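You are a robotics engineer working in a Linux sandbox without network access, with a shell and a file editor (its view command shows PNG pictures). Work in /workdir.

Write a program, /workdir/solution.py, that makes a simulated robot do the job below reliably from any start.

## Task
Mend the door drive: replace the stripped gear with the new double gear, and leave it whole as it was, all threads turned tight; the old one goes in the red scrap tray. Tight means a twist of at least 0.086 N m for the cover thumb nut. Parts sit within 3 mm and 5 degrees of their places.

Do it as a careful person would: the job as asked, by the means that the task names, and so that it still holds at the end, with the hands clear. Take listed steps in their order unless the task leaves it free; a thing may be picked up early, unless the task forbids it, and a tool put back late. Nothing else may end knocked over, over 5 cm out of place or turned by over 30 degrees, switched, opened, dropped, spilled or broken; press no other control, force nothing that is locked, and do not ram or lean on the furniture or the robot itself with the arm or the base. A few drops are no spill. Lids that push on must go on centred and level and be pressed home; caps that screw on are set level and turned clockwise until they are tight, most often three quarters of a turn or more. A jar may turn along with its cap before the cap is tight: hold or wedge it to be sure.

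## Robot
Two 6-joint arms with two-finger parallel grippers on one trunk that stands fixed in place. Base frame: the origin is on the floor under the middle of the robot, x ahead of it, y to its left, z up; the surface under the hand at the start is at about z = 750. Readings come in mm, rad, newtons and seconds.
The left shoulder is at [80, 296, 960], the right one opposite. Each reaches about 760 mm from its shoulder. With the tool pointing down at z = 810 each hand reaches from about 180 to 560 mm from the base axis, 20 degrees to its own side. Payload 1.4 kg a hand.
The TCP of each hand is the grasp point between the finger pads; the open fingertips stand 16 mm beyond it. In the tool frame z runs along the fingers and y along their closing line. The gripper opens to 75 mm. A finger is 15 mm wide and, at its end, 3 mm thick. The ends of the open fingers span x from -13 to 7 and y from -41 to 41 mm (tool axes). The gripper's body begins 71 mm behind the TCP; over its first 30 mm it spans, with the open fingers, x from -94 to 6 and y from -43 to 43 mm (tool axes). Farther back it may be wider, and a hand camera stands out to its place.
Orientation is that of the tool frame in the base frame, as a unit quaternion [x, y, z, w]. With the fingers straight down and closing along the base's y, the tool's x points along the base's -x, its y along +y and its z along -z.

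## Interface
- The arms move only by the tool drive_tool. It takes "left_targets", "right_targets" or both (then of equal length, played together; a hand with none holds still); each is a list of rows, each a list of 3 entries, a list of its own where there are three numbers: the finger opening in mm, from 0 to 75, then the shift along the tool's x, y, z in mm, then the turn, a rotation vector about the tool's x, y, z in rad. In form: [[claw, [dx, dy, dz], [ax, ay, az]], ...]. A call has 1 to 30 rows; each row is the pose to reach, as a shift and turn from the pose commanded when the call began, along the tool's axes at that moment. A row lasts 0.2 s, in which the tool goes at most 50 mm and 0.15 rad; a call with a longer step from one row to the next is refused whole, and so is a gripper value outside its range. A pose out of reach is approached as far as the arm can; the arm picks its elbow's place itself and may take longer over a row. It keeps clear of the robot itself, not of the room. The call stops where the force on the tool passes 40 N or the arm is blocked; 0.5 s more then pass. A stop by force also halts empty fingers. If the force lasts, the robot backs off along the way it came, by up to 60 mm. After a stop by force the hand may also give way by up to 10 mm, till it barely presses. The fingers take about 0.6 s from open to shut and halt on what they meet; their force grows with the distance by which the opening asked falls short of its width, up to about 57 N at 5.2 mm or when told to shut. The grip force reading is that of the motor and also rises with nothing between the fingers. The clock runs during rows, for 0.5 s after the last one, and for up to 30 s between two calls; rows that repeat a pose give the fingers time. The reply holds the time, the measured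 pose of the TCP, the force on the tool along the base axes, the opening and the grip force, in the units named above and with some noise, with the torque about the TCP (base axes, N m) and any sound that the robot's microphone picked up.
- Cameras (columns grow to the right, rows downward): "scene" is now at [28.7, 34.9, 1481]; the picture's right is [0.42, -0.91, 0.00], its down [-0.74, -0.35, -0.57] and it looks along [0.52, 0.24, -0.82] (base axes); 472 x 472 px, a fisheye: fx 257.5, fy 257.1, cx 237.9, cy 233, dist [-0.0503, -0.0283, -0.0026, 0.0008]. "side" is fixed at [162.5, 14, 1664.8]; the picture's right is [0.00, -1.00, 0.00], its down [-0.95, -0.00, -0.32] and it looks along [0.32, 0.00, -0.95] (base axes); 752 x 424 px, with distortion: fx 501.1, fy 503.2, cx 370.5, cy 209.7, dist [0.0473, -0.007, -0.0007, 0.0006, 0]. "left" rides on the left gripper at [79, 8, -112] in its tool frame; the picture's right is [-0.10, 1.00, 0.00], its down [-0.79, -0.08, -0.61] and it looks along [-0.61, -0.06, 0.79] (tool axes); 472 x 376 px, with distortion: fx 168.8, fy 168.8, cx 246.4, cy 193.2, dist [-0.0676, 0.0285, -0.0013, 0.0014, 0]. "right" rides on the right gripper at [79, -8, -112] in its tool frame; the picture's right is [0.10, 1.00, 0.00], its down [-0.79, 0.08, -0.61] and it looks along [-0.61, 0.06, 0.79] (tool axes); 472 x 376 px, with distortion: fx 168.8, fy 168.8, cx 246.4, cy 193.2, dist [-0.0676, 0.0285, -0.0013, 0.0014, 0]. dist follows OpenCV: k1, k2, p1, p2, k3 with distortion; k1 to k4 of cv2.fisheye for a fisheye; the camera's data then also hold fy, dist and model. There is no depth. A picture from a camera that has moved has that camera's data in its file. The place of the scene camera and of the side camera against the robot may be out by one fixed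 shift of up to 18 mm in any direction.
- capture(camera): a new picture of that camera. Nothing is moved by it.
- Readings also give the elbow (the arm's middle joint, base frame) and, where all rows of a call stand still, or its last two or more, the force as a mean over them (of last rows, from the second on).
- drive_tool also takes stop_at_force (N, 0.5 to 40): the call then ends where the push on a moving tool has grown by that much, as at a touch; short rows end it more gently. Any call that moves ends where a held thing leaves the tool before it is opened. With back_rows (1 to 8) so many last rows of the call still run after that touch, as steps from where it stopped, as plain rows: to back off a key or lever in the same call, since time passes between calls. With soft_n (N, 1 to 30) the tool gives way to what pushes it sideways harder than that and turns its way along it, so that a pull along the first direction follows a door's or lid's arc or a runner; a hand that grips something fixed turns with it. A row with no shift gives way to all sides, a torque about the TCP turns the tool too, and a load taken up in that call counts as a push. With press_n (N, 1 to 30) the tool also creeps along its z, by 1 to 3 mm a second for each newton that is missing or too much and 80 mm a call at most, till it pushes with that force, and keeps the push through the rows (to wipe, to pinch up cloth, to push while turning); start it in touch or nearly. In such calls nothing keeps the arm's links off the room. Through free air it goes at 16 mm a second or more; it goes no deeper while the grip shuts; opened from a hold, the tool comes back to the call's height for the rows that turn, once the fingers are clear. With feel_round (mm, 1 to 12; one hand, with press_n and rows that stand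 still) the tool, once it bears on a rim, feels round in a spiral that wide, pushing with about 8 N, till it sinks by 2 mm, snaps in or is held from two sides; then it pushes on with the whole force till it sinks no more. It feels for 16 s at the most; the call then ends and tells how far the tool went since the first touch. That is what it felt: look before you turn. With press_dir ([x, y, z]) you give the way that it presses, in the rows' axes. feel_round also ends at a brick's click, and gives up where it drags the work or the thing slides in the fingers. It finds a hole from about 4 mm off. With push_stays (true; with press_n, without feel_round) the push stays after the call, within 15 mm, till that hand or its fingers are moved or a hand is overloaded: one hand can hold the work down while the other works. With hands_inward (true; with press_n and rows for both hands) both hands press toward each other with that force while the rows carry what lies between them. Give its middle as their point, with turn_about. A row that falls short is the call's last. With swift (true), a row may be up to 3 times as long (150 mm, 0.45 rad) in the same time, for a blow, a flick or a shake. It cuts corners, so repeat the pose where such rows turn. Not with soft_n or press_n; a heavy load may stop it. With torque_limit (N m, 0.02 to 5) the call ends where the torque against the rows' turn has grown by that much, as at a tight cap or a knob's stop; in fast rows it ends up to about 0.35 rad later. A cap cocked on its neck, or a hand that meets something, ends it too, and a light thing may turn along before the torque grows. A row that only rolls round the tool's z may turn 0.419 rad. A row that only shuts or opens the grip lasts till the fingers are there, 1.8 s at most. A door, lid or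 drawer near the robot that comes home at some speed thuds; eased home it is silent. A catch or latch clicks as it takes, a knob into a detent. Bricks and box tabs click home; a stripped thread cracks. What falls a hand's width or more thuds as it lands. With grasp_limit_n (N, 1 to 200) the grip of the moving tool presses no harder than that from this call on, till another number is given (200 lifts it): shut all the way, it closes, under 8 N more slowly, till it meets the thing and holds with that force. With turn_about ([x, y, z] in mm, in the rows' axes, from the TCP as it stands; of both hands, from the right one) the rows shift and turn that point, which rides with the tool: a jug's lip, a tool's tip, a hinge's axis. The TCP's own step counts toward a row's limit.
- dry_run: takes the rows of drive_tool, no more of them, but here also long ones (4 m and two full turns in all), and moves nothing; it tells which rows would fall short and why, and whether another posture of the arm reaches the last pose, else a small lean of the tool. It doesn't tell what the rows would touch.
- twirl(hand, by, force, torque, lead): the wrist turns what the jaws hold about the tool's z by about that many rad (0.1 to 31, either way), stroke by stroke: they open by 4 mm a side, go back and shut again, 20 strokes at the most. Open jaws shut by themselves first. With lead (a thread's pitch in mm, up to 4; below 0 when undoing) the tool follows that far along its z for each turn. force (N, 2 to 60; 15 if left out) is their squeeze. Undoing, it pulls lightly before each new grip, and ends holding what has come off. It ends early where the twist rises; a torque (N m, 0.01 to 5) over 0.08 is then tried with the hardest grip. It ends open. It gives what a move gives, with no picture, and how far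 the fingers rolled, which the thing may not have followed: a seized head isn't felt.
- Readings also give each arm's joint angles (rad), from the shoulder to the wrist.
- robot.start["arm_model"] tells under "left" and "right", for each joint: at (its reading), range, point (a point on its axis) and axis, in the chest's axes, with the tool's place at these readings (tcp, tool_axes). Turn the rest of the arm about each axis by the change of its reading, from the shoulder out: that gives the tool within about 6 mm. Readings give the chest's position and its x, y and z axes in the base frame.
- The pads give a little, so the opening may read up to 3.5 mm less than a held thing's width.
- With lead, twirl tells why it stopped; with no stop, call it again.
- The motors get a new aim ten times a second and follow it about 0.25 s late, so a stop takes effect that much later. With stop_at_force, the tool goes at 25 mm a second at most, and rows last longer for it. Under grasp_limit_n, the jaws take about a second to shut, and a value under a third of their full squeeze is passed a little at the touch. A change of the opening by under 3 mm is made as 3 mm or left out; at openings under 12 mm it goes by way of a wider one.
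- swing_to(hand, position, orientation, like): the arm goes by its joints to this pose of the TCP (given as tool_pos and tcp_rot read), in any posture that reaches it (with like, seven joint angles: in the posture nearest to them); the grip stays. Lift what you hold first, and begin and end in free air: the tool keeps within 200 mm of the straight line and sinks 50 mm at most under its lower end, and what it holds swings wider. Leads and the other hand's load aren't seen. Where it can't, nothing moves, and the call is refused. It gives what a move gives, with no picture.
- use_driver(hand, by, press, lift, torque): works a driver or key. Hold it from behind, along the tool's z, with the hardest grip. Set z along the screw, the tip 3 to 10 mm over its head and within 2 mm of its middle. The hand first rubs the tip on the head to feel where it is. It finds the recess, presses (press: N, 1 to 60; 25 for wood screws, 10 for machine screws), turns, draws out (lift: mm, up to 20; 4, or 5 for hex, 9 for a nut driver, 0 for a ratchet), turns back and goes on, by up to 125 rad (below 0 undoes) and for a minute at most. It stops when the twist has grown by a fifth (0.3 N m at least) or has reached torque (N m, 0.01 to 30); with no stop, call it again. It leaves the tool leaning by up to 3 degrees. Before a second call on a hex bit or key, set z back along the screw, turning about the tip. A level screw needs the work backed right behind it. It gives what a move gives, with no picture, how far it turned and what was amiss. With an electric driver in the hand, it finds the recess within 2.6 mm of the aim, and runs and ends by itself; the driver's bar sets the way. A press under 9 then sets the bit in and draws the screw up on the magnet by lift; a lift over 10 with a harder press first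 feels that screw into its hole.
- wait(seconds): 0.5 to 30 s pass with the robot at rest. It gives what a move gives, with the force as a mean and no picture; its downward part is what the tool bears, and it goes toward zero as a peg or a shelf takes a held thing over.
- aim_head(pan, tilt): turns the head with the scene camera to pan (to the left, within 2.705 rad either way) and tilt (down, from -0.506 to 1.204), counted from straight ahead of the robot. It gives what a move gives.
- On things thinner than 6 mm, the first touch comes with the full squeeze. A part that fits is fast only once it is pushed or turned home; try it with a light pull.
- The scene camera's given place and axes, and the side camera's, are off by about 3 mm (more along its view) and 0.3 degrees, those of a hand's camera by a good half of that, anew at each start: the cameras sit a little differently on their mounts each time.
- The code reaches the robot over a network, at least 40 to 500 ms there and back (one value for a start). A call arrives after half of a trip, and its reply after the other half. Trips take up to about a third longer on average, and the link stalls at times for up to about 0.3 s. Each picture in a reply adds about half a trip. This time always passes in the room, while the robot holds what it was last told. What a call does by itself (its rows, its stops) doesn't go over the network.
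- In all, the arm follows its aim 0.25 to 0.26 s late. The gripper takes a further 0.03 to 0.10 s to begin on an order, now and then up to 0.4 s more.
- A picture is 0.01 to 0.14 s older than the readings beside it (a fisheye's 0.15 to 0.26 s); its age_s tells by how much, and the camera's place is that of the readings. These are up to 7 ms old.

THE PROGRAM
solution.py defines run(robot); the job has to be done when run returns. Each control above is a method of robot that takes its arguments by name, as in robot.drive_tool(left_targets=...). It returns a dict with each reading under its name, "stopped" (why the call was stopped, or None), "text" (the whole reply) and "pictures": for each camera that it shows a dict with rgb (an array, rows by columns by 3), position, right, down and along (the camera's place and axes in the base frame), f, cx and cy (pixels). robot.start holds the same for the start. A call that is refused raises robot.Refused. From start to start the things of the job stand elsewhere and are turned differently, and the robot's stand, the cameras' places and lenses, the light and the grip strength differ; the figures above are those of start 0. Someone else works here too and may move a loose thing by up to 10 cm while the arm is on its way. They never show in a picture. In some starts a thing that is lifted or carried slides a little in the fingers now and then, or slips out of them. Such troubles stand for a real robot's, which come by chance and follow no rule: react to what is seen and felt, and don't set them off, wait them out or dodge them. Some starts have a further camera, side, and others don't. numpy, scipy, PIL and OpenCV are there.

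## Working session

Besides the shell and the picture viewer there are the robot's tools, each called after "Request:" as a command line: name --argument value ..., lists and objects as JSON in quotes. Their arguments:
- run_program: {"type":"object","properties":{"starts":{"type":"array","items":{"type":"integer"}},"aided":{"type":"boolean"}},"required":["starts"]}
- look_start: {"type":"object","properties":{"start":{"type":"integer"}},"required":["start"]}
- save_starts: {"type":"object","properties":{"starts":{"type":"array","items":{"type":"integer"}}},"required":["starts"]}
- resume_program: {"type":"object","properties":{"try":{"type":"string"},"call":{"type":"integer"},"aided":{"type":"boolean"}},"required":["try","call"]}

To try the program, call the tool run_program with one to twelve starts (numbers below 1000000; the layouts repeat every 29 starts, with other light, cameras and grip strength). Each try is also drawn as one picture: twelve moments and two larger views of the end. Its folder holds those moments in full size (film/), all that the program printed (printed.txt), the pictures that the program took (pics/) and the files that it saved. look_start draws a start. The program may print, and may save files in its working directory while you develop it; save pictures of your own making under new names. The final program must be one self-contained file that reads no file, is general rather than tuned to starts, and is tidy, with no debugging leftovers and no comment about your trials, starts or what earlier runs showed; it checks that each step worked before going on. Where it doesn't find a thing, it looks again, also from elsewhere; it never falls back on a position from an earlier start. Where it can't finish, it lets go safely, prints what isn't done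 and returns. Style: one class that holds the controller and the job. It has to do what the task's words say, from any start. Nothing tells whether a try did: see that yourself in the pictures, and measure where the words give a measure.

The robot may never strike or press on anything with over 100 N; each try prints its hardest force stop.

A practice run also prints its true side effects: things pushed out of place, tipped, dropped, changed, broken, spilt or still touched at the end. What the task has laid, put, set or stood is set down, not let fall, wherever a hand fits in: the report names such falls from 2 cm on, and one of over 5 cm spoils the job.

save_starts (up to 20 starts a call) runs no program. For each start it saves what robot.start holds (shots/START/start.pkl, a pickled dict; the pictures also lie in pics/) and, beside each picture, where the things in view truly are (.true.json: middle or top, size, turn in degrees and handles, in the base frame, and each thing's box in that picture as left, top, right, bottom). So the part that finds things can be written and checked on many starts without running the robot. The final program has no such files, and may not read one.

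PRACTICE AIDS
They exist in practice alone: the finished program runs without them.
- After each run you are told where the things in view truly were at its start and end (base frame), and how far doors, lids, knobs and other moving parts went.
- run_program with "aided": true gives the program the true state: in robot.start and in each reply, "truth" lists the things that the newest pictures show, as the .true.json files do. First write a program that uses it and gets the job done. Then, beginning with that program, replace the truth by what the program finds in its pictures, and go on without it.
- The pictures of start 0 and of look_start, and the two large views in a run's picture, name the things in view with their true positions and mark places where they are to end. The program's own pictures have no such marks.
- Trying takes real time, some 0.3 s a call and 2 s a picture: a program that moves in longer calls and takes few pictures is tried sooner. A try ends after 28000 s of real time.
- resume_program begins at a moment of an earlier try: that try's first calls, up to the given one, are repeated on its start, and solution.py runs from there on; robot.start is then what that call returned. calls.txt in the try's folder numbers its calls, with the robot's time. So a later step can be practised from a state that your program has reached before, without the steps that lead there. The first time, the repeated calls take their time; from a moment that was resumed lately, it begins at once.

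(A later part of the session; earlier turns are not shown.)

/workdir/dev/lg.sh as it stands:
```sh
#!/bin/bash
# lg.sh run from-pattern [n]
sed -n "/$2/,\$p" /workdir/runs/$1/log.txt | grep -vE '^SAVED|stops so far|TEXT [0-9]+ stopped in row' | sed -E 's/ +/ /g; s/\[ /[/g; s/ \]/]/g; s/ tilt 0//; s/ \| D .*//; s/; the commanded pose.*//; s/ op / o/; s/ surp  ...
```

Request:
run_program --starts '[61,84,75,49,74,11,14,15,21,23,24,25]' --aided true

```text
start 61: the program ran to its end; ended at 1041 s after 559 calls; force stops 0; side effects: none; picture: runs/021_start61/film.png
truly, at the start (base frame, mm): double gear middle [433.0, 180.0, 770.0], turned -63.0 degrees; drive cover middle [465.0, 40.0, 808.0], turned -90.0 degrees; cover thumb nut middle [465.0, 40.0, 831.0], turned -90.0 degrees; red scrap tray top [497.0, -165.0, 762.0], turned -90.0 degrees; door drive middle [465.0, 40.0, 796.0], turned -90.0 degrees; drive board middle [435.0, 40.0, 754.0], turned -90.0 degrees; scrap tray middle [497.0, -165.0, 767.0], turned -90.0 degrees; drive leaflet middle [690.0, 20.0, 886.0], turned -90.0 degrees
truly, at the end (base frame, mm): double gear middle [463.0, 66.0, 806.0], turned -63.0 degrees; drive cover middle [464.0, 42.0, 808.0], turned -91.0 degrees; cover thumb nut middle [463.0, 41.0, 831.0], turned -2.0 degrees; stripped gear middle [493.0, -171.0, 774.0], turned -129.0 degrees; red scrap tray top [497.0, -165.0, 762.0], turned -90.0 degrees; scrap tray middle [497.0, -165.0, 767.0], turned -90.0 degrees; drive board middle [435.0, 40.0, 754.0], turned -90.0 degrees; door drive middle [463.0, 41.0, 796.0], turned -90.0 degrees
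truly, parts that move: tester switch slides from 0 (shut) to 12 (open) mm: 0 at the start, 0 to 0 on the way, 0 at the end; battery lid turns from 0 (shut) to 115 (open) degrees: -0 at the start, -0 to -0 on the way, -0 at the end; bit case lid turns from 0 (shut) to 125 (open) degrees: -0 at the start, -0 to -0 on the way, -0 at the end; turntable key slides from 0 (shut) to 2 (open) mm: -0 at the start, -0 to -0 on the way, -0 at the end
Done: find the drive.
Done: take off the nut.
Done: take off the cover.
Done: take out the output gear.
Done: take out the stripped gear.
Done: fit the new gear.
Done: fit the output gear.
the cover slipped out of the fingers
Done: fit the cover.
The nut took 6.5 turns, against 6.0 to undo it, and 0.10 N m.
Done: screw the nut tight.
Done: put the stripped gear in the tray.

start 84: the program ran to its end; ended at 604 s after 334 calls; force stops 0; side effects: none; picture: runs/021_start84/film.png
truly, at the start (base frame, mm): double gear middle [439.0, 58.0, 770.0], turned -178.0 degrees; drive cover middle [515.0, 90.0, 808.0], turned -90.0 degrees; cover thumb nut middle [515.0, 90.0, 831.0], turned -90.0 degrees; red scrap tray top [547.0, -115.0, 762.0], turned -90.0 degrees; drive board middle [485.0, 90.0, 754.0], turned -90.0 degrees; door drive middle [515.0, 90.0, 796.0], turned -90.0 degrees; scrap tray middle [547.0, -115.0, 767.0], turned -90.0 degrees
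truly, at the end (base frame, mm): double gear middle [514.0, 115.0, 806.0], turned -177.0 degrees; drive cover middle [514.0, 89.0, 808.0], turned -90.0 degrees; cover thumb nut middle [518.0, 60.0, 831.0], turned 99.0 degrees; stripped gear middle [420.0, -20.0, 770.0], turned -90.0 degrees; red scrap tray top [547.0, -115.0, 762.0], turned -90.0 degrees; drive board middle [485.0, 90.0, 754.0], turned -90.0 degrees; door drive middle [515.0, 90.0, 796.0], turned -90.0 degrees
truly, parts that move: tester switch slides from 0 (shut) to 12 (open) mm: 0 at the start, 0 to 0 on the way, 0 at the end; battery lid turns from 0 (shut) to 115 (open) degrees: -0 at the start, -0 to -0 on the way, -0 at the end
Done: find the drive.
Done: take off the nut.
Done: take off the cover.
Done: take out the output gear.
Done: take out the stripped gear.
Done: fit the new gear.
Done: fit the output gear.
Done: fit the cover.
Stopped: the nut could not be gripped.
Not done: screw the nut tight; put the stripped gear in the tray.

start 75: the program ran to its end; ended at 817 s after 433 calls; force stops 2, the hardest at 40 N; side effects: none; picture: runs/021_start75/film.png
truly, at the start (base frame, mm): double gear middle [208.0, 160.0, 770.0], turned -30.0 degrees; drive cover middle [371.0, 74.0, 808.0], turned -45.0 degrees; cover thumb nut middle [371.0, 74.0, 831.0], turned -45.0 degrees; red scrap tray top [539.0, -48.0, 762.0], turned -45.0 degrees; drive leaflet middle [544.0, 219.0, 886.0], turned -45.0 degrees; door drive middle [371.0, 74.0, 796.0], turned -45.0 degrees; drive board middle [350.0, 53.0, 754.0], turned -45.0 degrees; scrap tray middle [539.0, -48.0, 767.0], turned -45.0 degrees; polish tin lid middle [279.0, 499.0, 766.0], turned -45.0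 degrees; polish tin middle [279.0, 499.0, 759.0], turned -45.0 degrees; console screw bag middle [487.0, 469.0, 755.0]; tester switch middle [151.0, 510.0, 777.0], slid to 0.0 (shut 0.0, open 12.0); craft mat middle [636.0, 283.0, 751.0], turned -45.0 degrees; lamp tester middle [152.0, 533.0, 764.0], turned -45.0 degrees; battery lid middle [130.0, 545.0, 773.0], turned to -0.0 degrees (shut 0.0, open 115.0); tweezer leg middle [478.0, 567.0, 756.0], turned to -0.0 degrees (shut 0.0, open 2.0)
truly, at the end (base frame, mm): double gear middle [352.0, 93.0, 806.0], turned -53.0 degrees; drive cover middle [370.0, 76.0, 808.0], turned -45.0 degrees; cover thumb nut middle [370.0, 76.0, 831.0], turned -177.0 degrees; stripped gear middle [550.0, -37.0, 774.0], turned -53.0 degrees; red scrap tray top [540.0, -47.0, 762.0], turned -45.0 degrees; polish tin lid middle [279.0, 499.0, 766.0], turned -45.0 degrees; tester switch middle [151.0, 510.0, 777.0], slid to 0.0 (shut 0.0, open 12.0); polish tin middle [279.0, 499.0, 759.0], turned -45.0 degrees; lamp tester middle [152.0, 533.0, 764.0], turned -45.0 degrees; battery lid middle [130.0, 545.0, 773.0], turned to -0.0 degrees (shut 0.0, open 115.0); drive leaflet middle [544.0, 219.0, 886.0], turned -45.0 degrees; model bonnet middle [33.0, 605.0, 754.0], turned -45.0 degrees; turntable plate middle [283.0, 686.0, 780.0], turned to 0.0 degrees (shut 0.0, open 360.0); door drive middle [370.0, 76.0, 796.0], turned -45.0 degrees; turntable middle [274.0, 677.0, 763.0], turned -45.0 degrees; drive board middle [350.0, 53.0, 754.0], turned -45.0 degrees
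truly, parts that move: tester switch slides from 0 (shut) to 12 (open) mm: 0 at the start, 0 to 0 on the way, 0 at the end; battery lid turns from 0 (shut) to 115 (open) degrees: -0 at the start, -0 to -0 on the way, -0 at the end; tweezer leg turns from 0 (shut) to 2 (open) degrees: -0 at the start, -0 to -0 on the way, -0 at the end; bit case lid turns from 0 (shut) to 125 (open) degrees: -0 at the start, -0 to -0 on the way, -0 at the end; turntable plate turns from 0 (shut) to 360 (open) degrees: 0 at the start, 0 to 0 on the way, 0 at the end
Done: find the drive.
Done: take off the nut.
Done: take off the cover.
Done: take out the output gear.
Done: take out the stripped gear.
Done: fit the new gear.
Done: fit the output gear.
Done: fit the cover.
the nut slipped out of the fingers
The nut took 6.2 turns, against 6.0 to undo it, and 0.13 N m.
Done: screw the nut tight.
Stopped: the right arm was stopped on its way: stopped in row 6 (right hand): the force on the tool passed its limit at 40 N (the readings are from after the stop); the commanded pose is now the measured one.
Not done: put the stripped gear in the tray.

start 49: the program ran to its end; ended at 902 s after 507 calls; force stops 0; side effects: none; picture: runs/021_start49/film.png
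truly, at the start (base frame, mm): double gear middle [204.0, 183.0, 770.0], turned 73.0 degrees; drive cover middle [371.0, 74.0, 808.0], turned -45.0 degrees; cover thumb nut middle [371.0, 74.0, 831.0], turned -45.0 degrees; red scrap tray top [539.0, -48.0, 762.0], turned -45.0 degrees; door drive middle [371.0, 74.0, 796.0], turned -45.0 degrees; drive board middle [350.0, 53.0, 754.0], turned -45.0 degrees; drive leaflet middle [544.0, 219.0, 886.0], turned -45.0 degrees; scrap tray middle [539.0, -48.0, 767.0], turned -45.0 degrees; polish tin lid middle [279.0, 499.0, 766.0], turned -45.0 degrees; polish tin middle [279.0, 499.0, 759.0], turned -45.0 degrees; tester switch middle [150.0, 510.0, 777.0], slid to 0.0 (shut 0.0, open 12.0); console screw bag middle [487.0, 469.0, 755.0]
truly, at the end (base frame, mm): double gear middle [348.0, 95.0, 806.0], turned 81.0 degrees; drive cover middle [366.0, 78.0, 808.0], turned -45.0 degrees; cover thumb nut middle [366.0, 77.0, 831.0], turned 170.0 degrees; stripped gear middle [447.0, -67.0, 770.0], turned -146.0 degrees; red scrap tray top [539.0, -48.0, 762.0], turned -45.0 degrees; polish tin lid middle [279.0, 499.0, 766.0], turned -45.0 degrees; tester switch middle [150.0, 510.0, 777.0], slid to 0.0 (shut 0.0, open 12.0); polish tin middle [279.0, 499.0, 759.0], turned -45.0 degrees; lamp tester middle [151.0, 533.0, 764.0], turned -45.0 degrees; battery lid middle [130.0, 545.0, 773.0], turned to -0.0 degrees (shut 0.0, open 115.0); drive leaflet middle [544.0, 219.0, 886.0], turned -45.0 degrees; door drive middle [366.0, 77.0, 796.0], turned -45.0 degrees; model bonnet middle [32.0, 605.0, 754.0], turned -45.0 degrees; turntable plate middle [283.0, 686.0, 780.0], turned to 0.0 degrees (shut 0.0, open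 360.0); bit case lid middle [444.0, 604.0, 768.0], turned to -0.0 degrees (shut 0.0, open 125.0); turntable middle [273.0, 677.0, 763.0], turned -45.0 degrees
truly, parts that move: tester switch slides from 0 (shut) to 12 (open) mm: 0 at the start, 0 to 0 on the way, 0 at the end; battery lid turns from 0 (shut) to 115 (open) degrees: -0 at the start, -0 to -0 on the way, -0 at the end; turntable plate turns from 0 (shut) to 360 (open) degrees: 0 at the start, 0 to 0 on the way, 0 at the end; bit case lid turns from 0 (shut) to 125 (open) degrees: -0 at the start, -0 to -0 on the way, -0 at the end; tweezer leg turns from 0 (shut) to 2 (open) degrees: -0 at the start, -0 to -0 on the way, -0 at the end
Done: find the drive.
Done: take off the nut.
Done: take off the cover.
Done: take out the output gear.
Done: take out the stripped gear.
Done: fit the new gear.
Done: fit the output gear.
Done: fit the cover.
The nut took 6.2 turns, against 6.0 to undo it, and 0.26 N m.
Done: screw the nut tight.
Stopped: the old gear could not be gripped.
Not done: put the stripped gear in the tray.

start 74: the program ran to its end; ended at 790 s after 440 calls; force stops 0; side effects: none; picture: runs/021_start74/film.png
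truly, at the start (base frame, mm): double gear middle [602.0, 88.0, 770.0], turned -123.0 degrees; drive cover middle [515.0, 90.0, 808.0], turned -90.0 degrees; cover thumb nut middle [515.0, 90.0, 831.0], turned -90.0 degrees; red scrap tray top [547.0, -115.0, 762.0], turned -90.0 degrees; drive board middle [485.0, 90.0, 754.0], turned -90.0 degrees; door drive middle [515.0, 90.0, 796.0], turned -90.0 degrees; scrap tray middle [547.0, -115.0, 767.0], turned -90.0 degrees
truly, at the end (base frame, mm): double gear middle [516.0, 116.0, 806.0], turned -156.0 degrees; drive cover middle [516.0, 91.0, 808.0], turned -91.0 degrees; cover thumb nut middle [516.0, 91.0, 831.0], turned -88.0 degrees; stripped gear middle [541.0, -117.0, 774.0], turned -105.0 degrees; red scrap tray top [547.0, -115.0, 762.0], turned -90.0 degrees; drive board middle [485.0, 90.0, 754.0], turned -90.0 degrees; door drive middle [516.0, 91.0, 796.0], turned -91.0 degrees
truly, parts that move: tester switch slides from 0 (shut) to 12 (open) mm: 0 at the start, 0 to 0 on the way, 0 at the end; battery lid turns from 0 (shut) to 115 (open) degrees: -0 at the start, -0 to -0 on the way, -0 at the end; turntable key slides from 0 (shut) to 2 (open) mm: -0 at the start, -0 to -0 on the way, -0 at the end
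Done: find the drive.
Done: take off the nut.
Done: take off the cover.
Done: take out the output gear.
Done: take out the stripped gear.
Done: fit the new gear.
Done: fit the output gear.
Done: fit the cover.
The nut took 6.2 turns, against 6.7 to undo it, and 0.23 N m.
Done: screw the nut tight.
Done: put the stripped gear in the tray.

start 11: the program ran to its end; ended at 762 s after 441 calls; force stops 0; side effects: none; picture: runs/021_start11/film.png
truly, at the start (base frame, mm): double gear middle [287.0, 270.0, 770.0], turned -138.0 degrees; drive cover middle [442.0, 74.0, 808.0], turned -45.0 degrees; cover thumb nut middle [442.0, 74.0, 831.0], turned -45.0 degrees; red scrap tray top [610.0, -48.0, 762.0], turned -45.0 degrees; drive board middle [421.0, 53.0, 754.0], turned -45.0 degrees; door drive middle [442.0, 74.0, 796.0], turned -45.0 degrees; polish tin lid middle [350.0, 499.0, 766.0], turned -45.0 degrees; drive leaflet middle [615.0, 219.0, 886.0], turned -45.0 degrees; polish tin middle [350.0, 499.0, 759.0], turned -45.0 degrees; tester switch middle [221.0, 510.0, 777.0], slid to 0.0 (shut 0.0, open 12.0); lamp tester middle [222.0, 533.0, 764.0], turned -45.0 degrees; battery lid middle [201.0, 545.0, 773.0], turned to -0.0 degrees (shut 0.0, open 115.0); scrap tray middle [610.0, -48.0, 767.0], turned -45.0 degrees
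truly, at the end (base frame, mm): double gear middle [422.0, 94.0, 806.0], turned -139.0 degrees; drive cover middle [439.0, 77.0, 808.0], turned -45.0 degrees; cover thumb nut middle [439.0, 76.0, 831.0], turned 172.0 degrees; stripped gear middle [599.0, -53.0, 774.0], turned -81.0 degrees; red scrap tray top [610.0, -48.0, 762.0], turned -45.0 degrees; lamp tester middle [222.0, 533.0, 764.0], turned -45.0 degrees; battery lid middle [201.0, 545.0, 773.0], turned to -0.0 degrees (shut 0.0, open 115.0); polish tin lid middle [350.0, 499.0, 766.0], turned -45.0 degrees; polish tin middle [350.0, 499.0, 759.0], turned -45.0 degrees; model bonnet middle [103.0, 605.0, 754.0], turned -45.0 degrees; turntable plate middle [354.0, 686.0, 780.0], turned to 0.0 degrees (shut 0.0, open 360.0); rechargeable cell middle [186.0, 698.0, 757.0], turned -45.0 degrees; turntable middle [344.0, 677.0, 763.0], turned -45.0 degrees; rechargeable cell middle [172.0, 712.0, 757.0], turned -45.0 degrees; door drive middle [439.0, 76.0, 796.0], turned -45.0 degrees; lid middle [148.0, 736.0, 792.0], turned -45.0 degrees
truly, parts that move: tester switch slides from 0 (shut) to 12 (open) mm: 0 at the start, 0 to 0 on the way, 0 at the end; battery lid turns from 0 (shut) to 115 (open) degrees: -0 at the start, -0 to -0 on the way, -0 at the end; turntable key slides from 0 (shut) to 2 (open) mm: -0 at the start, -0 to -0 on the way, -0 at the end; turntable plate turns from 0 (shut) to 360 (open) degrees: 0 at the start, 0 to 0 on the way, 0 at the end; bit case lid turns from 0 (shut) to 125 (open) degrees: -0 at the start, -0 to -0 on the way, -0 at the end; tweezer leg turns from 0 (shut) to 2 (open) degrees: -0 at the start, -0 to -0 on the way, -0 at the end
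Done: find the drive.
Done: take off the nut.
Done: take off the cover.
Done: take out the output gear.
Done: take out the stripped gear.
Done: fit the new gear.
Done: fit the output gear.
Done: fit the cover.
The nut took 6.2 turns, against 6.0 to undo it, and 0.21 N m.
Done: screw the nut tight.
Done: put the stripped gear in the tray.

start 14: the program ran to its end; ended at 881 s after 465 calls; force stops 1, the hardest at 40 N; side effects: none; picture: runs/021_start14/film.png
truly, at the start (base frame, mm): double gear middle [384.0, 183.0, 770.0], turned -137.0 degrees; drive cover middle [442.0, 4.0, 808.0], turned -45.0 degrees; cover thumb nut middle [442.0, 4.0, 831.0], turned -45.0 degrees; red scrap tray top [610.0, -119.0, 762.0], turned -45.0 degrees; door drive middle [442.0, 4.0, 796.0], turned -45.0 degrees; drive board middle [421.0, -18.0, 754.0], turned -45.0 degrees; drive leaflet middle [615.0, 149.0, 886.0], turned -45.0 degrees; polish tin lid middle [350.0, 428.0, 766.0], turned -45.0 degrees; polish tin middle [350.0, 428.0, 759.0], turned -45.0 degrees; scrap tray middle [610.0, -119.0, 767.0], turned -45.0 degrees; tester switch middle [221.0, 439.0, 777.0], slid to 0.0 (shut 0.0, open 12.0); lamp tester middle [222.0, 463.0, 764.0], turned -45.0 degrees; battery lid middle [200.0, 474.0, 773.0], turned to -0.0 degrees (shut 0.0, open 115.0)
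truly, at the end (base frame, mm): double gear middle [420.0, 23.0, 806.0], turned -139.0 degrees; drive cover middle [437.0, 6.0, 808.0], turned -45.0 degrees; cover thumb nut middle [438.0, 6.0, 831.0], turned 170.0 degrees; stripped gear middle [600.0, -121.0, 774.0], turned -86.0 degrees; red scrap tray top [610.0, -118.0, 762.0], turned -45.0 degrees; battery lid middle [200.0, 474.0, 773.0], turned to -0.0 degrees (shut 0.0, open 115.0); lamp tester middle [222.0, 463.0, 764.0], turned -45.0 degrees; polish tin lid middle [350.0, 428.0, 766.0], turned -45.0 degrees; polish tin middle [350.0, 428.0, 759.0], turned -45.0 degrees; model bonnet middle [103.0, 535.0, 754.0], turned -45.0 degrees; rechargeable cell middle [186.0, 627.0, 757.0], turned -45.0 degrees; turntable plate middle [353.0, 615.0, 780.0], turned to 0.0 degrees (shut 0.0, open 360.0); turntable middle [344.0, 606.0, 763.0], turned -45.0 degrees; rechargeable cell middle [172.0, 641.0, 757.0], turned -45.0 degrees; lid middle [148.0, 665.0, 792.0], turned -45.0 degrees; model roof panel middle [46.0, 611.0, 758.0], turned -45.0 degrees
truly, parts that move: tester switch slides from 0 (shut) to 12 (open) mm: 0 at the start, 0 to 0 on the way, 0 at the end; battery lid turns from 0 (shut) to 115 (open) degrees: -0 at the start, -0 to -0 on the way, -0 at the end; turntable plate turns from 0 (shut) to 360 (open) degrees: 0 at the start, 0 to 0 on the way, 0 at the end; tweezer leg turns from 0 (shut) to 2 (open) degrees: -0 at the start, -0 to -0 on the way, -0 at the end
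Done: find the drive.
Done: take off the nut.
Done: take off the cover.
Done: take out the output gear.
Done: take out the stripped gear.
Done: fit the new gear.
Done: fit the output gear.
Done: fit the cover.
The nut took 6.3 turns, against 6.0 to undo it, and 0.24 N m.
Done: screw the nut tight.
Done: put the stripped gear in the tray.

start 15: the program ran to its end; ended at 787 s after 466 calls; force stops 0; side effects: none; picture: runs/021_start15/film.png
truly, at the start (base frame, mm): double gear middle [311.0, 188.0, 770.0], turned 84.0 degrees; drive cover middle [477.0, 39.0, 808.0], turned -45.0 degrees; cover thumb nut middle [477.0, 39.0, 831.0], turned -45.0 degrees; red scrap tray top [645.0, -83.0, 762.0], turned -45.0 degrees; door drive middle [477.0, 39.0, 796.0], turned -45.0 degrees; drive board middle [456.0, 18.0, 754.0], turned -45.0 degrees; drive leaflet middle [650.0, 184.0, 886.0], turned -45.0 degrees; tester switch middle [256.0, 474.0, 777.0], slid to 0.0 (shut 0.0, open 12.0); polish tin lid middle [385.0, 463.0, 766.0], turned -45.0 degrees; polish tin middle [385.0, 463.0, 759.0], turned -45.0 degrees; lamp tester middle [257.0, 498.0, 764.0], turned -45.0 degrees; battery lid middle [236.0, 510.0, 773.0], turned to -0.0 degrees (shut 0.0, open 115.0)
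truly, at the end (base frame, mm): double gear middle [457.0, 59.0, 806.0], turned 83.0 degrees; drive cover middle [475.0, 42.0, 808.0], turned -45.0 degrees; cover thumb nut middle [474.0, 41.0, 831.0], turned -179.0 degrees; stripped gear middle [629.0, -83.0, 774.0], turned -100.0 degrees; red scrap tray top [648.0, -82.0, 762.0], turned -45.0 degrees; tester switch middle [256.0, 474.0, 777.0], slid to 0.0 (shut 0.0, open 12.0); battery lid middle [236.0, 510.0, 773.0], turned to -0.0 degrees (shut 0.0, open 115.0); lamp tester middle [257.0, 498.0, 764.0], turned -45.0 degrees; polish tin lid middle [385.0, 463.0, 766.0], turned -45.0 degrees; polish tin middle [385.0, 463.0, 759.0], turned -45.0 degrees; model bonnet middle [138.0, 570.0, 754.0], turned -45.0 degrees; rechargeable cell middle [222.0, 662.0, 757.0], turned -45.0 degrees; rechargeable cell middle [207.0, 676.0, 757.0], turned -45.0 degrees; model roof panel middle [82.0, 646.0, 758.0], turned -45.0 degrees; turntable plate middle [389.0, 651.0, 780.0], turned to 0.0 degrees (shut 0.0, open 360.0); lid middle [183.0, 701.0, 792.0], turned -45.0 degrees
truly, parts that move: tester switch slides from 0 (shut) to 12 (open) mm: 0 at the start, 0 to 0 on the way, 0 at the end; battery lid turns from 0 (shut) to 115 (open) degrees: -0 at the start, -0 to -0 on the way, -0 at the end; turntable plate turns from 0 (shut) to 360 (open) degrees: 0 at the start, 0 to 0 on the way, 0 at the end; bit case lid turns from 0 (shut) to 125 (open) degrees: -0 at the start, -0 to -0 on the way, -0 at the end
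Done: find the drive.
Done: take off the nut.
Done: take off the cover.
Done: take out the output gear.
Done: take out the stripped gear.
Done: fit the new gear.
Done: fit the output gear.
the cover slipped out of the fingers
Done: fit the cover.
The nut took 6.2 turns, against 6.0 to undo it, and 0.20 N m.
Done: screw the nut tight.
Done: put the stripped gear in the tray.

start 21: the program ran to its end; ended at 408 s after 202 calls; force stops 1, the hardest at 40 N; side effects: none; picture: runs/021_start21/film.png
truly, at the start (base frame, mm): double gear middle [288.0, 204.0, 770.0], turned 141.0 degrees; drive cover middle [442.0, 4.0, 808.0], turned -45.0 degrees; cover thumb nut middle [442.0, 4.0, 831.0], turned -45.0 degrees; red scrap tray top [610.0, -119.0, 762.0], turned -45.0 degrees; door drive middle [442.0, 4.0, 796.0], turned -45.0 degrees; drive board middle [421.0, -18.0, 754.0], turned -45.0 degrees; polish tin lid middle [350.0, 428.0, 766.0], turned -45.0 degrees; polish tin middle [350.0, 428.0, 759.0], turned -45.0 degrees; tester switch middle [221.0, 439.0, 777.0], slid to 0.0 (shut 0.0, open 12.0); drive leaflet middle [615.0, 148.0, 886.0], turned -45.0 degrees; lamp tester middle [222.0, 463.0, 764.0], turned -45.0 degrees; battery lid middle [201.0, 474.0, 773.0], turned to -0.0 degrees (shut 0.0, open 115.0); scrap tray middle [610.0, -119.0, 767.0], turned -45.0 degrees; turntable key middle [303.0, 565.0, 767.0], slid to -0.0 (shut 0.0, open 2.0)
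truly, at the end (base frame, mm): double gear middle [515.0, 74.0, 768.0], turned 134.0 degrees; output gear middle [374.0, 139.0, 767.0], turned -45.0 degrees; drive cover middle [372.0, -79.0, 775.0], turned -44.0 degrees; cover thumb nut middle [317.0, 117.0, 764.0], turned -153.0 degrees; stripped gear middle [304.0, 23.0, 770.0], turned -45.0 degrees; red scrap tray top [610.0, -119.0, 762.0], turned -45.0 degrees; tester switch middle [221.0, 439.0, 777.0], slid to 0.0 (shut 0.0, open 12.0); battery lid middle [201.0, 474.0, 773.0], turned to -0.0 degrees (shut 0.0, open 115.0); lamp tester middle [222.0, 463.0, 764.0], turned -45.0 degrees; polish tin lid middle [350.0, 428.0, 766.0], turned -45.0 degrees; polish tin middle [350.0, 428.0, 759.0], turned -45.0 degrees; model bonnet middle [103.0, 535.0, 754.0], turned -45.0 degrees; turntable plate middle [354.0, 615.0, 780.0], turned to 0.0 degrees (shut 0.0, open 360.0); rechargeable cell middle [186.0, 627.0, 757.0], turned -45.0 degrees; turntable middle [344.0, 606.0, 763.0], turned -45.0 degrees; rechargeable cell middle [172.0, 641.0, 757.0], turned -45.0 degrees
truly, parts that move: tester switch slides from 0 (shut) to 12 (open) mm: 0 at the start, 0 to 0 on the way, 0 at the end; battery lid turns from 0 (shut) to 115 (open) degrees: -0 at the start, -0 to -0 on the way, -0 at the end; turntable key slides from 0 (shut) to 2 (open) mm: -0 at the start, -0 to -0 on the way, -0 at the end; turntable plate turns from 0 (shut) to 360 (open) degrees: 0 at the start, 0 to 0 on the way, 0 at the end; tweezer leg turns from 0 (shut) to 2 (open) degrees: -0 at the start, -0 to -0 on the way, -0 at the end; bit case lid turns from 0 (shut) to 125 (open) degrees: -0 at the start, -0 to -0 on the way, -0 at the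 end
Done: find the drive.
Done: take off the nut.
Done: take off the cover.
Done: take out the output gear.
Done: take out the stripped gear.
Stopped: the left arm was stopped on its way: stopped in row 30 (left hand): the force on the tool passed its limit at 40 N (the readings are from after the stop); the commanded pose is now the measured one.
the new gear was not found
Not done: fit the new gear; fit the output gear; fit the cover; screw the nut tight; put the stripped gear in the tray.

start 23: the program ran to its end; ended at 894 s after 580 calls; force stops 0; side effects: none; picture: runs/021_start23/film.png
truly, at the start (base frame, mm): double gear middle [393.0, 205.0, 770.0], turned -9.0 degrees; drive cover middle [442.0, 74.0, 808.0], turned -45.0 degrees; cover thumb nut middle [442.0, 74.0, 831.0], turned -45.0 degrees; red scrap tray top [610.0, -48.0, 762.0], turned -45.0 degrees; door drive middle [442.0, 74.0, 796.0], turned -45.0 degrees; drive board middle [421.0, 53.0, 754.0], turned -45.0 degrees; drive leaflet middle [615.0, 219.0, 886.0], turned -45.0 degrees; polish tin lid middle [350.0, 499.0, 766.0], turned -45.0 degrees; polish tin middle [350.0, 499.0, 759.0], turned -45.0 degrees; tester switch middle [221.0, 510.0, 777.0], slid to 0.0 (shut 0.0, open 12.0); lamp tester middle [222.0, 534.0, 764.0], turned -45.0 degrees; battery lid middle [200.0, 545.0, 773.0], turned to -0.0 degrees (shut 0.0, open 115.0); scrap tray middle [610.0, -48.0, 767.0], turned -45.0 degrees
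truly, at the end (base frame, mm): double gear middle [415.0, 97.0, 806.0], turned -12.0 degrees; drive cover middle [434.0, 79.0, 808.0], turned -45.0 degrees; cover thumb nut middle [433.0, 79.0, 831.0], turned 85.0 degrees; stripped gear middle [602.0, -50.0, 774.0], turned -83.0 degrees; red scrap tray top [610.0, -48.0, 762.0], turned -45.0 degrees; lamp tester middle [222.0, 534.0, 764.0], turned -45.0 degrees; battery lid middle [200.0, 545.0, 773.0], turned to -0.0 degrees (shut 0.0, open 115.0); polish tin lid middle [350.0, 499.0, 766.0], turned -45.0 degrees; polish tin middle [350.0, 499.0, 759.0], turned -45.0 degrees; model bonnet middle [103.0, 605.0, 754.0], turned -45.0 degrees; turntable plate middle [353.0, 686.0, 780.0], turned to 0.0 degrees (shut 0.0, open 360.0); rechargeable cell middle [186.0, 698.0, 757.0], turned -45.0 degrees; turntable middle [344.0, 677.0, 763.0], turned -45.0 degrees; rechargeable cell middle [172.0, 712.0, 757.0], turned -45.0 degrees; door drive middle [433.0, 79.0, 796.0], turned -45.0 degrees; lid middle [147.0, 736.0, 792.0], turned -45.0 degrees
truly, parts that move: tester switch slides from 0 (shut) to 12 (open) mm: 0 at the start, 0 to 0 on the way, 0 at the end; battery lid turns from 0 (shut) to 115 (open) degrees: -0 at the start, -0 to -0 on the way, -0 at the end; turntable key slides from 0 (shut) to 2 (open) mm: -0 at the start, -0 to -0 on the way, -0 at the end; turntable plate turns from 0 (shut) to 360 (open) degrees: 0 at the start, 0 to 0 on the way, 0 at the end; tweezer leg turns from 0 (shut) to 2 (open) degrees: -0 at the start, -0 to -0 on the way, -0 at the end
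Done: find the drive.
Done: take off the nut.
Done: take off the cover.
Done: take out the output gear.
Done: take out the stripped gear.
Done: fit the new gear.
Done: fit the output gear.
Done: fit the cover.
The nut took 6.5 turns, against 6.0 to undo it, and 0.10 N m.
Done: screw the nut tight.
Done: put the stripped gear in the tray.

start 24: the program ran to its end; ended at 1027 s after 489 calls; force stops 2, the hardest at 40 N; side effects: none; picture: runs/021_start24/film.png
truly, at the start (base frame, mm): double gear middle [334.0, 246.0, 770.0], turned -135.0 degrees; drive cover middle [477.0, 39.0, 808.0], turned -45.0 degrees; cover thumb nut middle [477.0, 39.0, 831.0], turned -45.0 degrees; red scrap tray top [645.0, -83.0, 762.0], turned -45.0 degrees; drive board middle [456.0, 18.0, 754.0], turned -45.0 degrees; door drive middle [477.0, 39.0, 796.0], turned -45.0 degrees; tester switch middle [256.0, 474.0, 777.0], slid to 0.0 (shut 0.0, open 12.0); polish tin lid middle [385.0, 463.0, 766.0], turned -45.0 degrees; drive leaflet middle [650.0, 184.0, 886.0], turned -45.0 degrees; polish tin middle [385.0, 463.0, 759.0], turned -45.0 degrees; lamp tester middle [257.0, 498.0, 764.0], turned -45.0 degrees; battery lid middle [236.0, 510.0, 773.0], turned to -0.0 degrees (shut 0.0, open 115.0); scrap tray middle [645.0, -83.0, 767.0], turned -45.0 degrees
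truly, at the end (base frame, mm): double gear middle [454.0, 61.0, 806.0], turned -136.0 degrees; drive cover middle [473.0, 43.0, 808.0], turned -45.0 degrees; cover thumb nut middle [472.0, 43.0, 831.0], turned 179.0 degrees; stripped gear middle [642.0, -84.0, 774.0], turned 38.0 degrees; red scrap tray top [646.0, -83.0, 762.0], turned -45.0 degrees; scrap tray middle [646.0, -83.0, 767.0], turned -45.0 degrees; tester switch middle [256.0, 474.0, 777.0], slid to 0.0 (shut 0.0, open 12.0); door drive middle [472.0, 43.0, 796.0], turned -45.0 degrees; drive board middle [456.0, 18.0, 754.0], turned -45.0 degrees; battery lid middle [236.0, 510.0, 773.0], turned to -0.0 degrees (shut 0.0, open 115.0); lamp tester middle [257.0, 498.0, 764.0], turned -45.0 degrees; polish tin lid middle [385.0, 463.0, 766.0], turned -45.0 degrees; polish tin middle [385.0, 463.0, 759.0], turned -45.0 degrees; drive leaflet middle [650.0, 184.0, 886.0], turned -45.0 degrees; model bonnet middle [138.0, 570.0, 754.0], turned -45.0 degrees; turntable key middle [338.0, 600.0, 767.0], slid to -0.0 (shut 0.0, open 2.0)
truly, parts that move: tester switch slides from 0 (shut) to 12 (open) mm: 0 at the start, 0 to 0 on the way, 0 at the end; battery lid turns from 0 (shut) to 115 (open) degrees: -0 at the start, -0 to -0 on the way, -0 at the end; turntable key slides from 0 (shut) to 2 (open) mm: -0 at the start, -0 to -0 on the way, -0 at the end; turntable plate turns from 0 (shut) to 360 (open) degrees: 0 at the start, 0 to 0 on the way, 0 at the end
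Done: find the drive.
Done: take off the nut.
Done: take off the cover.
Done: take out the output gear.
Done: take out the stripped gear.
Done: fit the new gear.
Done: fit the output gear.
Done: fit the cover.
The nut took 6.1 turns, against 6.0 to undo it, and 0.16 N m.
Done: screw the nut tight.
Stopped: the right arm was stopped on its way: stopped in row 17 (right hand): the force on the tool passed its limit at 40 N (the readings are from after the stop); the commanded pose is now the measured one.
the right arm was stopped on its way: stopped in row 3 (right hand): the force on the tool passed its limit at 40 N (the readings are from after the stop); the commanded pose is now the measured one
Not done: put the stripped gear in the tray.

start 25: the program ran to its end; ended at 733 s after 398 calls; force stops 1, the hardest at 40 N; side effects: none; picture: runs/021_start25/film.png
truly, at the start (base frame, mm): double gear middle [339.0, 206.0, 770.0], turned 77.0 degrees; drive cover middle [442.0, 4.0, 808.0], turned -45.0 degrees; cover thumb nut middle [442.0, 4.0, 831.0], turned -45.0 degrees; red scrap tray top [610.0, -119.0, 762.0], turned -45.0 degrees; door drive middle [442.0, 4.0, 796.0], turned -45.0 degrees; drive board middle [421.0, -18.0, 754.0], turned -45.0 degrees; polish tin lid middle [350.0, 428.0, 766.0], turned -45.0 degrees; tester switch middle [221.0, 439.0, 777.0], slid to 0.0 (shut 0.0, open 12.0); polish tin middle [350.0, 428.0, 759.0], turned -45.0 degrees; drive leaflet middle [615.0, 148.0, 886.0], turned -45.0 degrees; lamp tester middle [222.0, 463.0, 764.0], turned -45.0 degrees; battery lid middle [201.0, 474.0, 773.0], turned to -0.0 degrees (shut 0.0, open 115.0); scrap tray middle [610.0, -119.0, 767.0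], turned -45.0 degrees
truly, at the end (base frame, mm): double gear middle [422.0, 23.0, 806.0], turned 76.0 degrees; drive cover middle [439.0, 6.0, 808.0], turned -45.0 degrees; cover thumb nut middle [439.0, 6.0, 831.0], turned -175.0 degrees; stripped gear middle [604.0, -121.0, 774.0], turned -83.0 degrees; red scrap tray top [610.0, -119.0, 762.0], turned -45.0 degrees; battery lid middle [201.0, 474.0, 773.0], turned to -0.0 degrees (shut 0.0, open 115.0); lamp tester middle [222.0, 463.0, 764.0], turned -45.0 degrees; polish tin lid middle [350.0, 428.0, 766.0], turned -45.0 degrees; polish tin middle [350.0, 428.0, 759.0], turned -45.0 degrees; model bonnet middle [103.0, 535.0, 754.0], turned -45.0 degrees; turntable plate middle [354.0, 615.0, 780.0], turned to 0.0 degrees (shut 0.0, open 360.0); rechargeable cell middle [186.0, 627.0, 757.0], turned -45.0 degrees; turntable middle [344.0, 606.0, 763.0], turned -45.0 degrees; rechargeable cell middle [172.0, 641.0, 757.0], turned -45.0 degrees; lid middle [148.0, 665.0, 792.0], turned -45.0 degrees; model roof panel middle [47.0, 611.0, 758.0], turned -45.0 degrees
truly, parts that move: tester switch slides from 0 (shut) to 12 (open) mm: 0 at the start, 0 to 0 on the way, 0 at the end; battery lid turns from 0 (shut) to 115 (open) degrees: -0 at the start, -0 to -0 on the way, -0 at the end; turntable key slides from 0 (shut) to 2 (open) mm: -0 at the start, -0 to -0 on the way, -0 at the end; turntable plate turns from 0 (shut) to 360 (open) degrees: 0 at the start, 0 to 0 on the way, 0 at the end; bit case lid turns from 0 (shut) to 125 (open) degrees: -0 at the start, -0 to -0 on the way, -0 at the end; tweezer leg turns from 0 (shut) to 2 (open) degrees: -0 at the start, -0 to -0 on the way, -0 at the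 end
Done: find the drive.
Done: take off the nut.
Done: take off the cover.
Done: take out the output gear.
Done: take out the stripped gear.
Done: fit the new gear.
Done: fit the output gear.
Done: fit the cover.
The nut took 6.2 turns, against 6.0 to undo it, and 0.10 N m.
Done: screw the nut tight.
Done: put the stripped gear in the tray.
```

```bash
cd /workdir; dev/lg.sh 021_start84 '== screw the nut' 60 175
```

```text
===== screw the nut tight
280 522s close_in G [-145.9 23.6 36.3] h 0.06 s[0.3 0. 0.1] 0.91 1.00 o38.1 | nut [-145.6 24. 1.5] 3.1 true [-143. 25. -0.5] 17
 spot True nut [-146.1 24.2 1.3] 3.1 true [-143. 25. -0.5] 17 
 spot True nut [-145.7 23.3 1.3] 3.1 true [-143. 25. -0.5] 17 282 close_in G [-145.5 23.4 20.8] o38.1
 spot True nut [-145.1 23.2 0.4] 3.1 true [-143. 25. -0.5] 17 284 close_in G [-146.1 21.9 8.5] o38.1
 spot False nut [-145. 21.5 0.4] 3.7 true [-142. 23. 0.5] 14 286 grasp G [-146.6 21.3 6.2] o16.7
288 535s thread_on G [-1.3 26.8 105.9] h 0.00 s[-0.8 -0.2 -0.1] 0.99 0.99 o16.7 | nut [0.2 26.8 100.1] 0.1 true [0. 27. 99.5] 11
290 537s thread_on G [-0.5 28.9 90.1] h 0.00 s[2. -0.6 0.6] 0.98 0.98 o16.7 | nut [1.1 28.9 84.4] 0.1 true [1. 29. 83.5] 10
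293 540s thread_on G [-1.3 30.9 82.4] h 0.00 s[-1.9 1.1 0.4] 0.99 0.99 o16.7 | nut [0.3 31. 76.7] 0.2 true [0. 31. 76.5] 11
296 544s thread_on G [-0.9 32.2 81.8] h 0.00 s[-0. 0.1 0.] 0.99 0.99 o16.7 | nut [0.8 32.3 76.] 0.2 true [1. 33. 76.5] 10
 gauge [-0. 0. 0.]
298 547s thread_on G [-3.2 27.4 81.6] h 0.00 s[0. 0.1 0.] 0.99 1.00 o16.7 | nut [-1.6 27.5 75.8] 0.2 true [-1. 28. 76.5] 9 tilt 1
300 549s thread_on G [-0.7 32.2 81.4] h 0.00 s[-0.3 0.1 -0.1] 0.99 0.99 o16.7 | nut [1. 32.2 75.7] 0.2 true [1. 33. 76.5] 9
303 553s thread_on G [-0.1 31.1 80.] h 0.00 s[0. -0. 0.1] 0.99 0.99 o16.5 | nut [1.5 31.2 74.4] 0.0 true [2. 31. 76.5] 5 tilt 1
306 556s thread_on G [-1.6 27.9 80.] h 0.00 s[0.1 -0.1 0.1] 0.98 0.98 o16.5 | nut [0. 27.9 74.4] 0.1 true [1. 28. 76.5] 5 tilt 1
309 560s thread_on G [-0.4 31.2 79.7] h 0.00 s[-0.3 0.1 0.2] 0.99 0.99 o16.5 | nut [1.2 31.3 74.1] 0.1 true [2. 31. 76.5] 4 tilt 1
312 564s thread_on G [0.4 30.3 79.4] h 0.00 s[-0. -0.1 -0.4] 0.98 0.98 o16.5 | nut [2. 30.3 73.8] 0.1 true [3. 30. 76.5] 4 tilt 1
315 567s thread_on G [0.5 29.8 79.1] h 0.00 s[0.3 -0.2 0.] 0.98 0.98 o16.5 | nut [2.1 29.9 73.4] 0.1 true [3. 30. 76.5] 4 tilt 2
318 574s swing G [-1.3 29.4 80.6] h 2.67 s[-3.1 0.2 -0.3] 0.93 0.96 o37.6 | nut [0.9 29.5 71.5] -0.1 true [30. 33. 66.5] -171 tilt 180
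321 579s grip_nut G [-1.5 29.3 79.3] h 2.67 s[-0.2 0.6 0.] 0.92 0.97 o38.1 | nut [0.8 29.6 71.5] -0.1 true [30. 33. 66.5] -171 tilt 180
323 580s grip_nut G [0.9 28.2 79.2] h 2.67 s[0.1 -0.1 0.2] 0.91 0.97 o38.1 | nut [0.7 29.8 71.5] -0.1 true [30. 33. 66.5] -171 tilt 180
326 585s grip_nut G [0.9 25.3 76.5] h 2.67 s[0. 0.2 -0.3] 0.92 0.96 o38.1 | nut [0.6 29.9 71.5] -0.1 true [30. 33. 66.5] -171 tilt 180
328 588s grip_nut G [2.4 28.2 81.6] h 2.67 s[2.2 -1. -0.5] 0.95 0.96 o38.1 | nut [0.5 30. 71.5] -0.1 true [30. 33. 66.5] -171 tilt 180
331 592s grip_nut G [2.9 28.6 85.4] h 2.67 s[-0.1 0.3 0.6] 0.94 0.96 o38.1 | nut [0.4 30.1 71.5] -0.1 true [30. 33. 66.5] -171 tilt 180
Traceback (most recent call last):
 File "solution.py", line 1496, in g
 try: f()
 ~^^
 File "solution.py", line 1314, in screw_nut_on
 twist = self.run_nut_down(self.left)
 File "solution.py", line 1294, in run_nut_down
 self.grip_nut(arm, lean, first)
 ~~~~~~~~~~~~~^^^^^^^^^^^^^^^^^^
 File "solution.py", line 1217, in grip_nut
 raise Trouble("the nut could not be gripped")
<run_path>.Trouble: the nut could not be gripped
```

```bash
cd /workdir; for s in 75 24; do dev/lg.sh 021_start$s '== put the stripped' 36 175 | grep -v '^ File\|^ *\^\|^ self\|^ try\|^ return'; done
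```

```text
===== put the stripped gear in the tray
 spot True tray [208.6 63.9 -0.] 2.8 true [205.1 62.2 0.] 0 (old) 
410 770s overlook G [132.6 -8.7 104.6] h 0.28 s[15.6 -11.7 -2.2] 1.00 1.00 o75.0 | nut [-2. 30.5 67.] 0.0 true [-2.1 30.4 66.5] -132
412 775s close_in G [118. -6.6 40.8] h 1.40 s[0.9 -7.1 -1.6] 0.80 0.82 o31.9 | old [119.3 5.1 -1.1] -0.0 true [118.1 4.9 -0.5] 0
 spot True old [118.7 3.3 0.1] -0.0 true [118.1 4.9 -0.5] 0 
 spot True old [119.1 3. -0.1] -0.0 true [118.1 4.9 -0.5] 0 414 close_in G [118.2 3.4 28.7] o31.9
 spot True old [120.4 0.5 0.8] -0.0 true [118.1 4.9 -0.5] 0 416 close_in G [119.2 -0.4 16.4] o31.9
 spot True old [121. 0.6 2.5] -0.0 true [118.1 4.9 -0.5] 0 418 close_in G [120. -1.9 17.8] o31.9
 spot True old [121.2 2.6 0.8] 80.1 true [117.4 5.7 0.5] 0 421 grasp G [120.7 0.1 21.6] o10.7
423 788s lay_in_tray G [197.9 39. 35.7] h 1.28 s[-4.6 -4.8 -12.2] 0.81 0.67 o10.7 | old [197. 37.3 12.4] 73.6 true [193.7 39.6 18.5] -7 tilt 13
 spot True tray [208.6 67.3 -3.8] 1.0 true [205.1 62.2 0.] 0 
 set_down 424 lag -4.8 Fz 0.0 z 0.3
 set_down 425 lag -1.1 Fz -0.5 z 0.0
 set_down 426 lag -8.1 Fz 0.6 z -11.0
 set_down 427 lag 5.6 Fz -1.1 z -1.1
 STOP 430 stopped in row 6 (right hand): the force on the tool passed its limit at 40 N (the readings are from after the stop)
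Traceback (most recent call last):
<run_path>.Trouble: the right arm was stopped on its way: stopped in row 6 (right hand): the force on the tool passed its limit at 40 N (the readings are from after the stop)

===== put the stripped gear in the tray
 spot True tray [208.8 64.3 -0.] 3.5 true [205.1 62.2 0.] 0 (old) 
401 871s overlook G [-108.3 -73.7 105.1] h 0.54 s[26.1 -6.6 -2.1] 1.00 1.00 o75.0 | nut [-1.4 32.5 67.] 0.1 true [-6.4 29. 66.5] -136
403 876s close_in G [-134.5 -74.7 39.7] h 1.74 s[-1.6 -8.9 -1.8] 0.59 0.33 o32.5 | old [-131.9 -65.2 -3.2] 0.1 true [-135.8 -63.6 -0.5] 1
 spot True old [-133.1 -64.7 0.6] 0.1 true [-135.8 -63.6 -0.5] 1 
 spot True old [-131.6 -65.7 0.1] 0.1 true [-135.8 -63.6 -0.5] 1 405 close_in G [-132.7 -65. 29.8] o32.5
 spot True old [-130.1 -67.5 0.9] 0.1 true [-135.8 -63.6 -0.5] 1 407 close_in G [-131.1 -67.7 17.3] o32.5
 spot True old [-129.7 -67. 2.3] 0.1 true [-135.8 -63.6 -0.5] 1 409 close_in G [-130. -68.2 18.6] o32.5
415 893s close_in G [-131.9 -67.8 48.1] h 1.74 s[-1.3 0.2 1.] 0.70 0.49 o31.9 | old [-129.7 -67. 2.3] 0.1 true [-135.8 -22.6 -0.5] 106
 spot True old [-132. -24.9 1.5] 0.1 true [-135.8 -22.6 -0.5] 106 
417 896s close_in G [-137.7 -26.2 46.2] h 1.73 s[-4.5 -0.4 0.3] 0.80 0.77 o31.9 | old [-132. -24.9 1.5] 0.1 true [-135.8 -22.6 -0.5] 106
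 spot True old [-132.7 -22.8 0.6] 0.1 true [-135.8 -22.6 -0.5] 106 
 spot True old [-132.2 -24.1 0.7] 0.1 true [-135.8 -22.6 -0.5] 106 419 close_in G [-132.2 -26.6 28.3] o31.9
 spot True old [-132. -26.8 3.] 0.1 true [-135.8 -22.6 -0.5] 106 421 close_in G [-132.3 -26.1 18.5] o31.9
 spot True old [-132. -28.5 5.6] 0.1 true [-135.8 -22.6 -0.5] 106 423 close_in G [-130.7 -32.4 16.1] o31.9
429 913s close_in G [-130.8 -29.8 49.2] h 1.73 s[2.6 -0.2 -0.9] 0.71 0.58 o31.9 | old [-132. -28.5 5.6] 0.1 true [-136.5 -16.3 -0.5] 116
 spot True old [-133.4 -18.3 2.4] 0.1 true [-136.5 -16.3 -0.5] 116 
 spot True old [-133.9 -17.7 -0.1] 0.1 true [-136.5 -16.3 -0.5] 116 431 close_in G [-133.3 -18.7 31.9] o31.9
 spot True old [-134. -20.2 1.8] 0.1 true [-136.5 -16.3 -0.5] 116 433 close_in G [-134. -19.3 18.4] o31.9
 spot True old [-133.7 -21.1 4.5] 0.1 true [-136.5 -16.3 -0.5] 116 435 close_in G [-134.5 -21.5 16.7] o31.9
 spot True old [-136.1 -14.6 -0.] 0.1 true [-136.5 -14.8 -0.5] 116 
445 951s overlook G [-140.7 -14.1 98.2] h 0.54 s[-2.9 1.3 0.2] 0.90 1.00 o31.9 | old [-136.1 -14.6 -0.] 0.1 true [-136.5 -14.8 -0.5] 116
 spot True old [-134.5 -13.7 -2.5] 0.1 true [-136.5 -14.8 -0.5] 116 
447 956s close_in G [-134.5 -17.1 36.8] h 1.72 s[-0.6 -1.4 -3.7] 0.69 0.51 o31.9 | old [-134.5 -13.7 -2.5] 0.1 true [-136.5 -14.8 -0.5] 116
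 spot True old [-133.6 -15.6 -1.9] 0.1 true [-136.5 -14.8 -0.5] 116 
 spot True old [-135.7 -18. -2.9] 0.1 true [-136.5 -14.8 -0.5] 116 449 close_in G [-135.2 -17.6 25.2] o31.9
 spot True old [-135.9 -19.5 -1.2] 0.1 true [-136.5 -14.8 -0.5] 116 451 close_in G [-136.2 -19.3 15.5] o31.9
 spot True old [-134.9 -21.1 1.9] 0.1 true [-136.5 -14.8 -0.5] 116 453 close_in G [-135.3 -22.4 13.5] o31.9
459 972s close_in G [-133.4 -21.8 48.5] h 1.73 s[1.8 0.8 2.4] 0.63 0.48 o31.9 | old [-134.9 -21.1 1.9] 0.1 true [-136.5 -14.8 -0.5] 116
 spot True old [-133.9 -15.1 1.1] 0.1 true [-136.5 -14.8 -0.5] 116 
 spot True old [-131.7 -16.1 -0.4] 0.1 true [-136.5 -14.8 -0.5] 116 461 close_in G [-132.6 -16.5 29.7] o31.9
 spot True old [-131.5 -18.4 1.2] 0.1 true [-136.5 -14.8 -0.5] 116 463 close_in G [-131.5 -17.6 18.] o31.9
 spot True old [-131.4 -18.9 3.3] 0.1 true [-136.5 -14.8 -0.5] 116 465 close_in G [-130.6 -20.1 15.7] o31.9
471 989s close_in G [-133.1 -19.7 48.3] h 1.73 s[-2.4 0.1 0.1] 0.73 0.62 o31.6 | old [-131.4 -18.9 3.3] 0.1 true [-135.1 -13.4 -0.5] 117
 spot True old [-132.7 -13.9 1.] 0.1 true [-135.1 -13.4 -0.5] 117 
 spot True old [-132.4 -15.5 -0.] 0.1 true [-135.1 -13.4 -0.5] 117 473 close_in G [-133.9 -14.8 30.5] o31.6
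```

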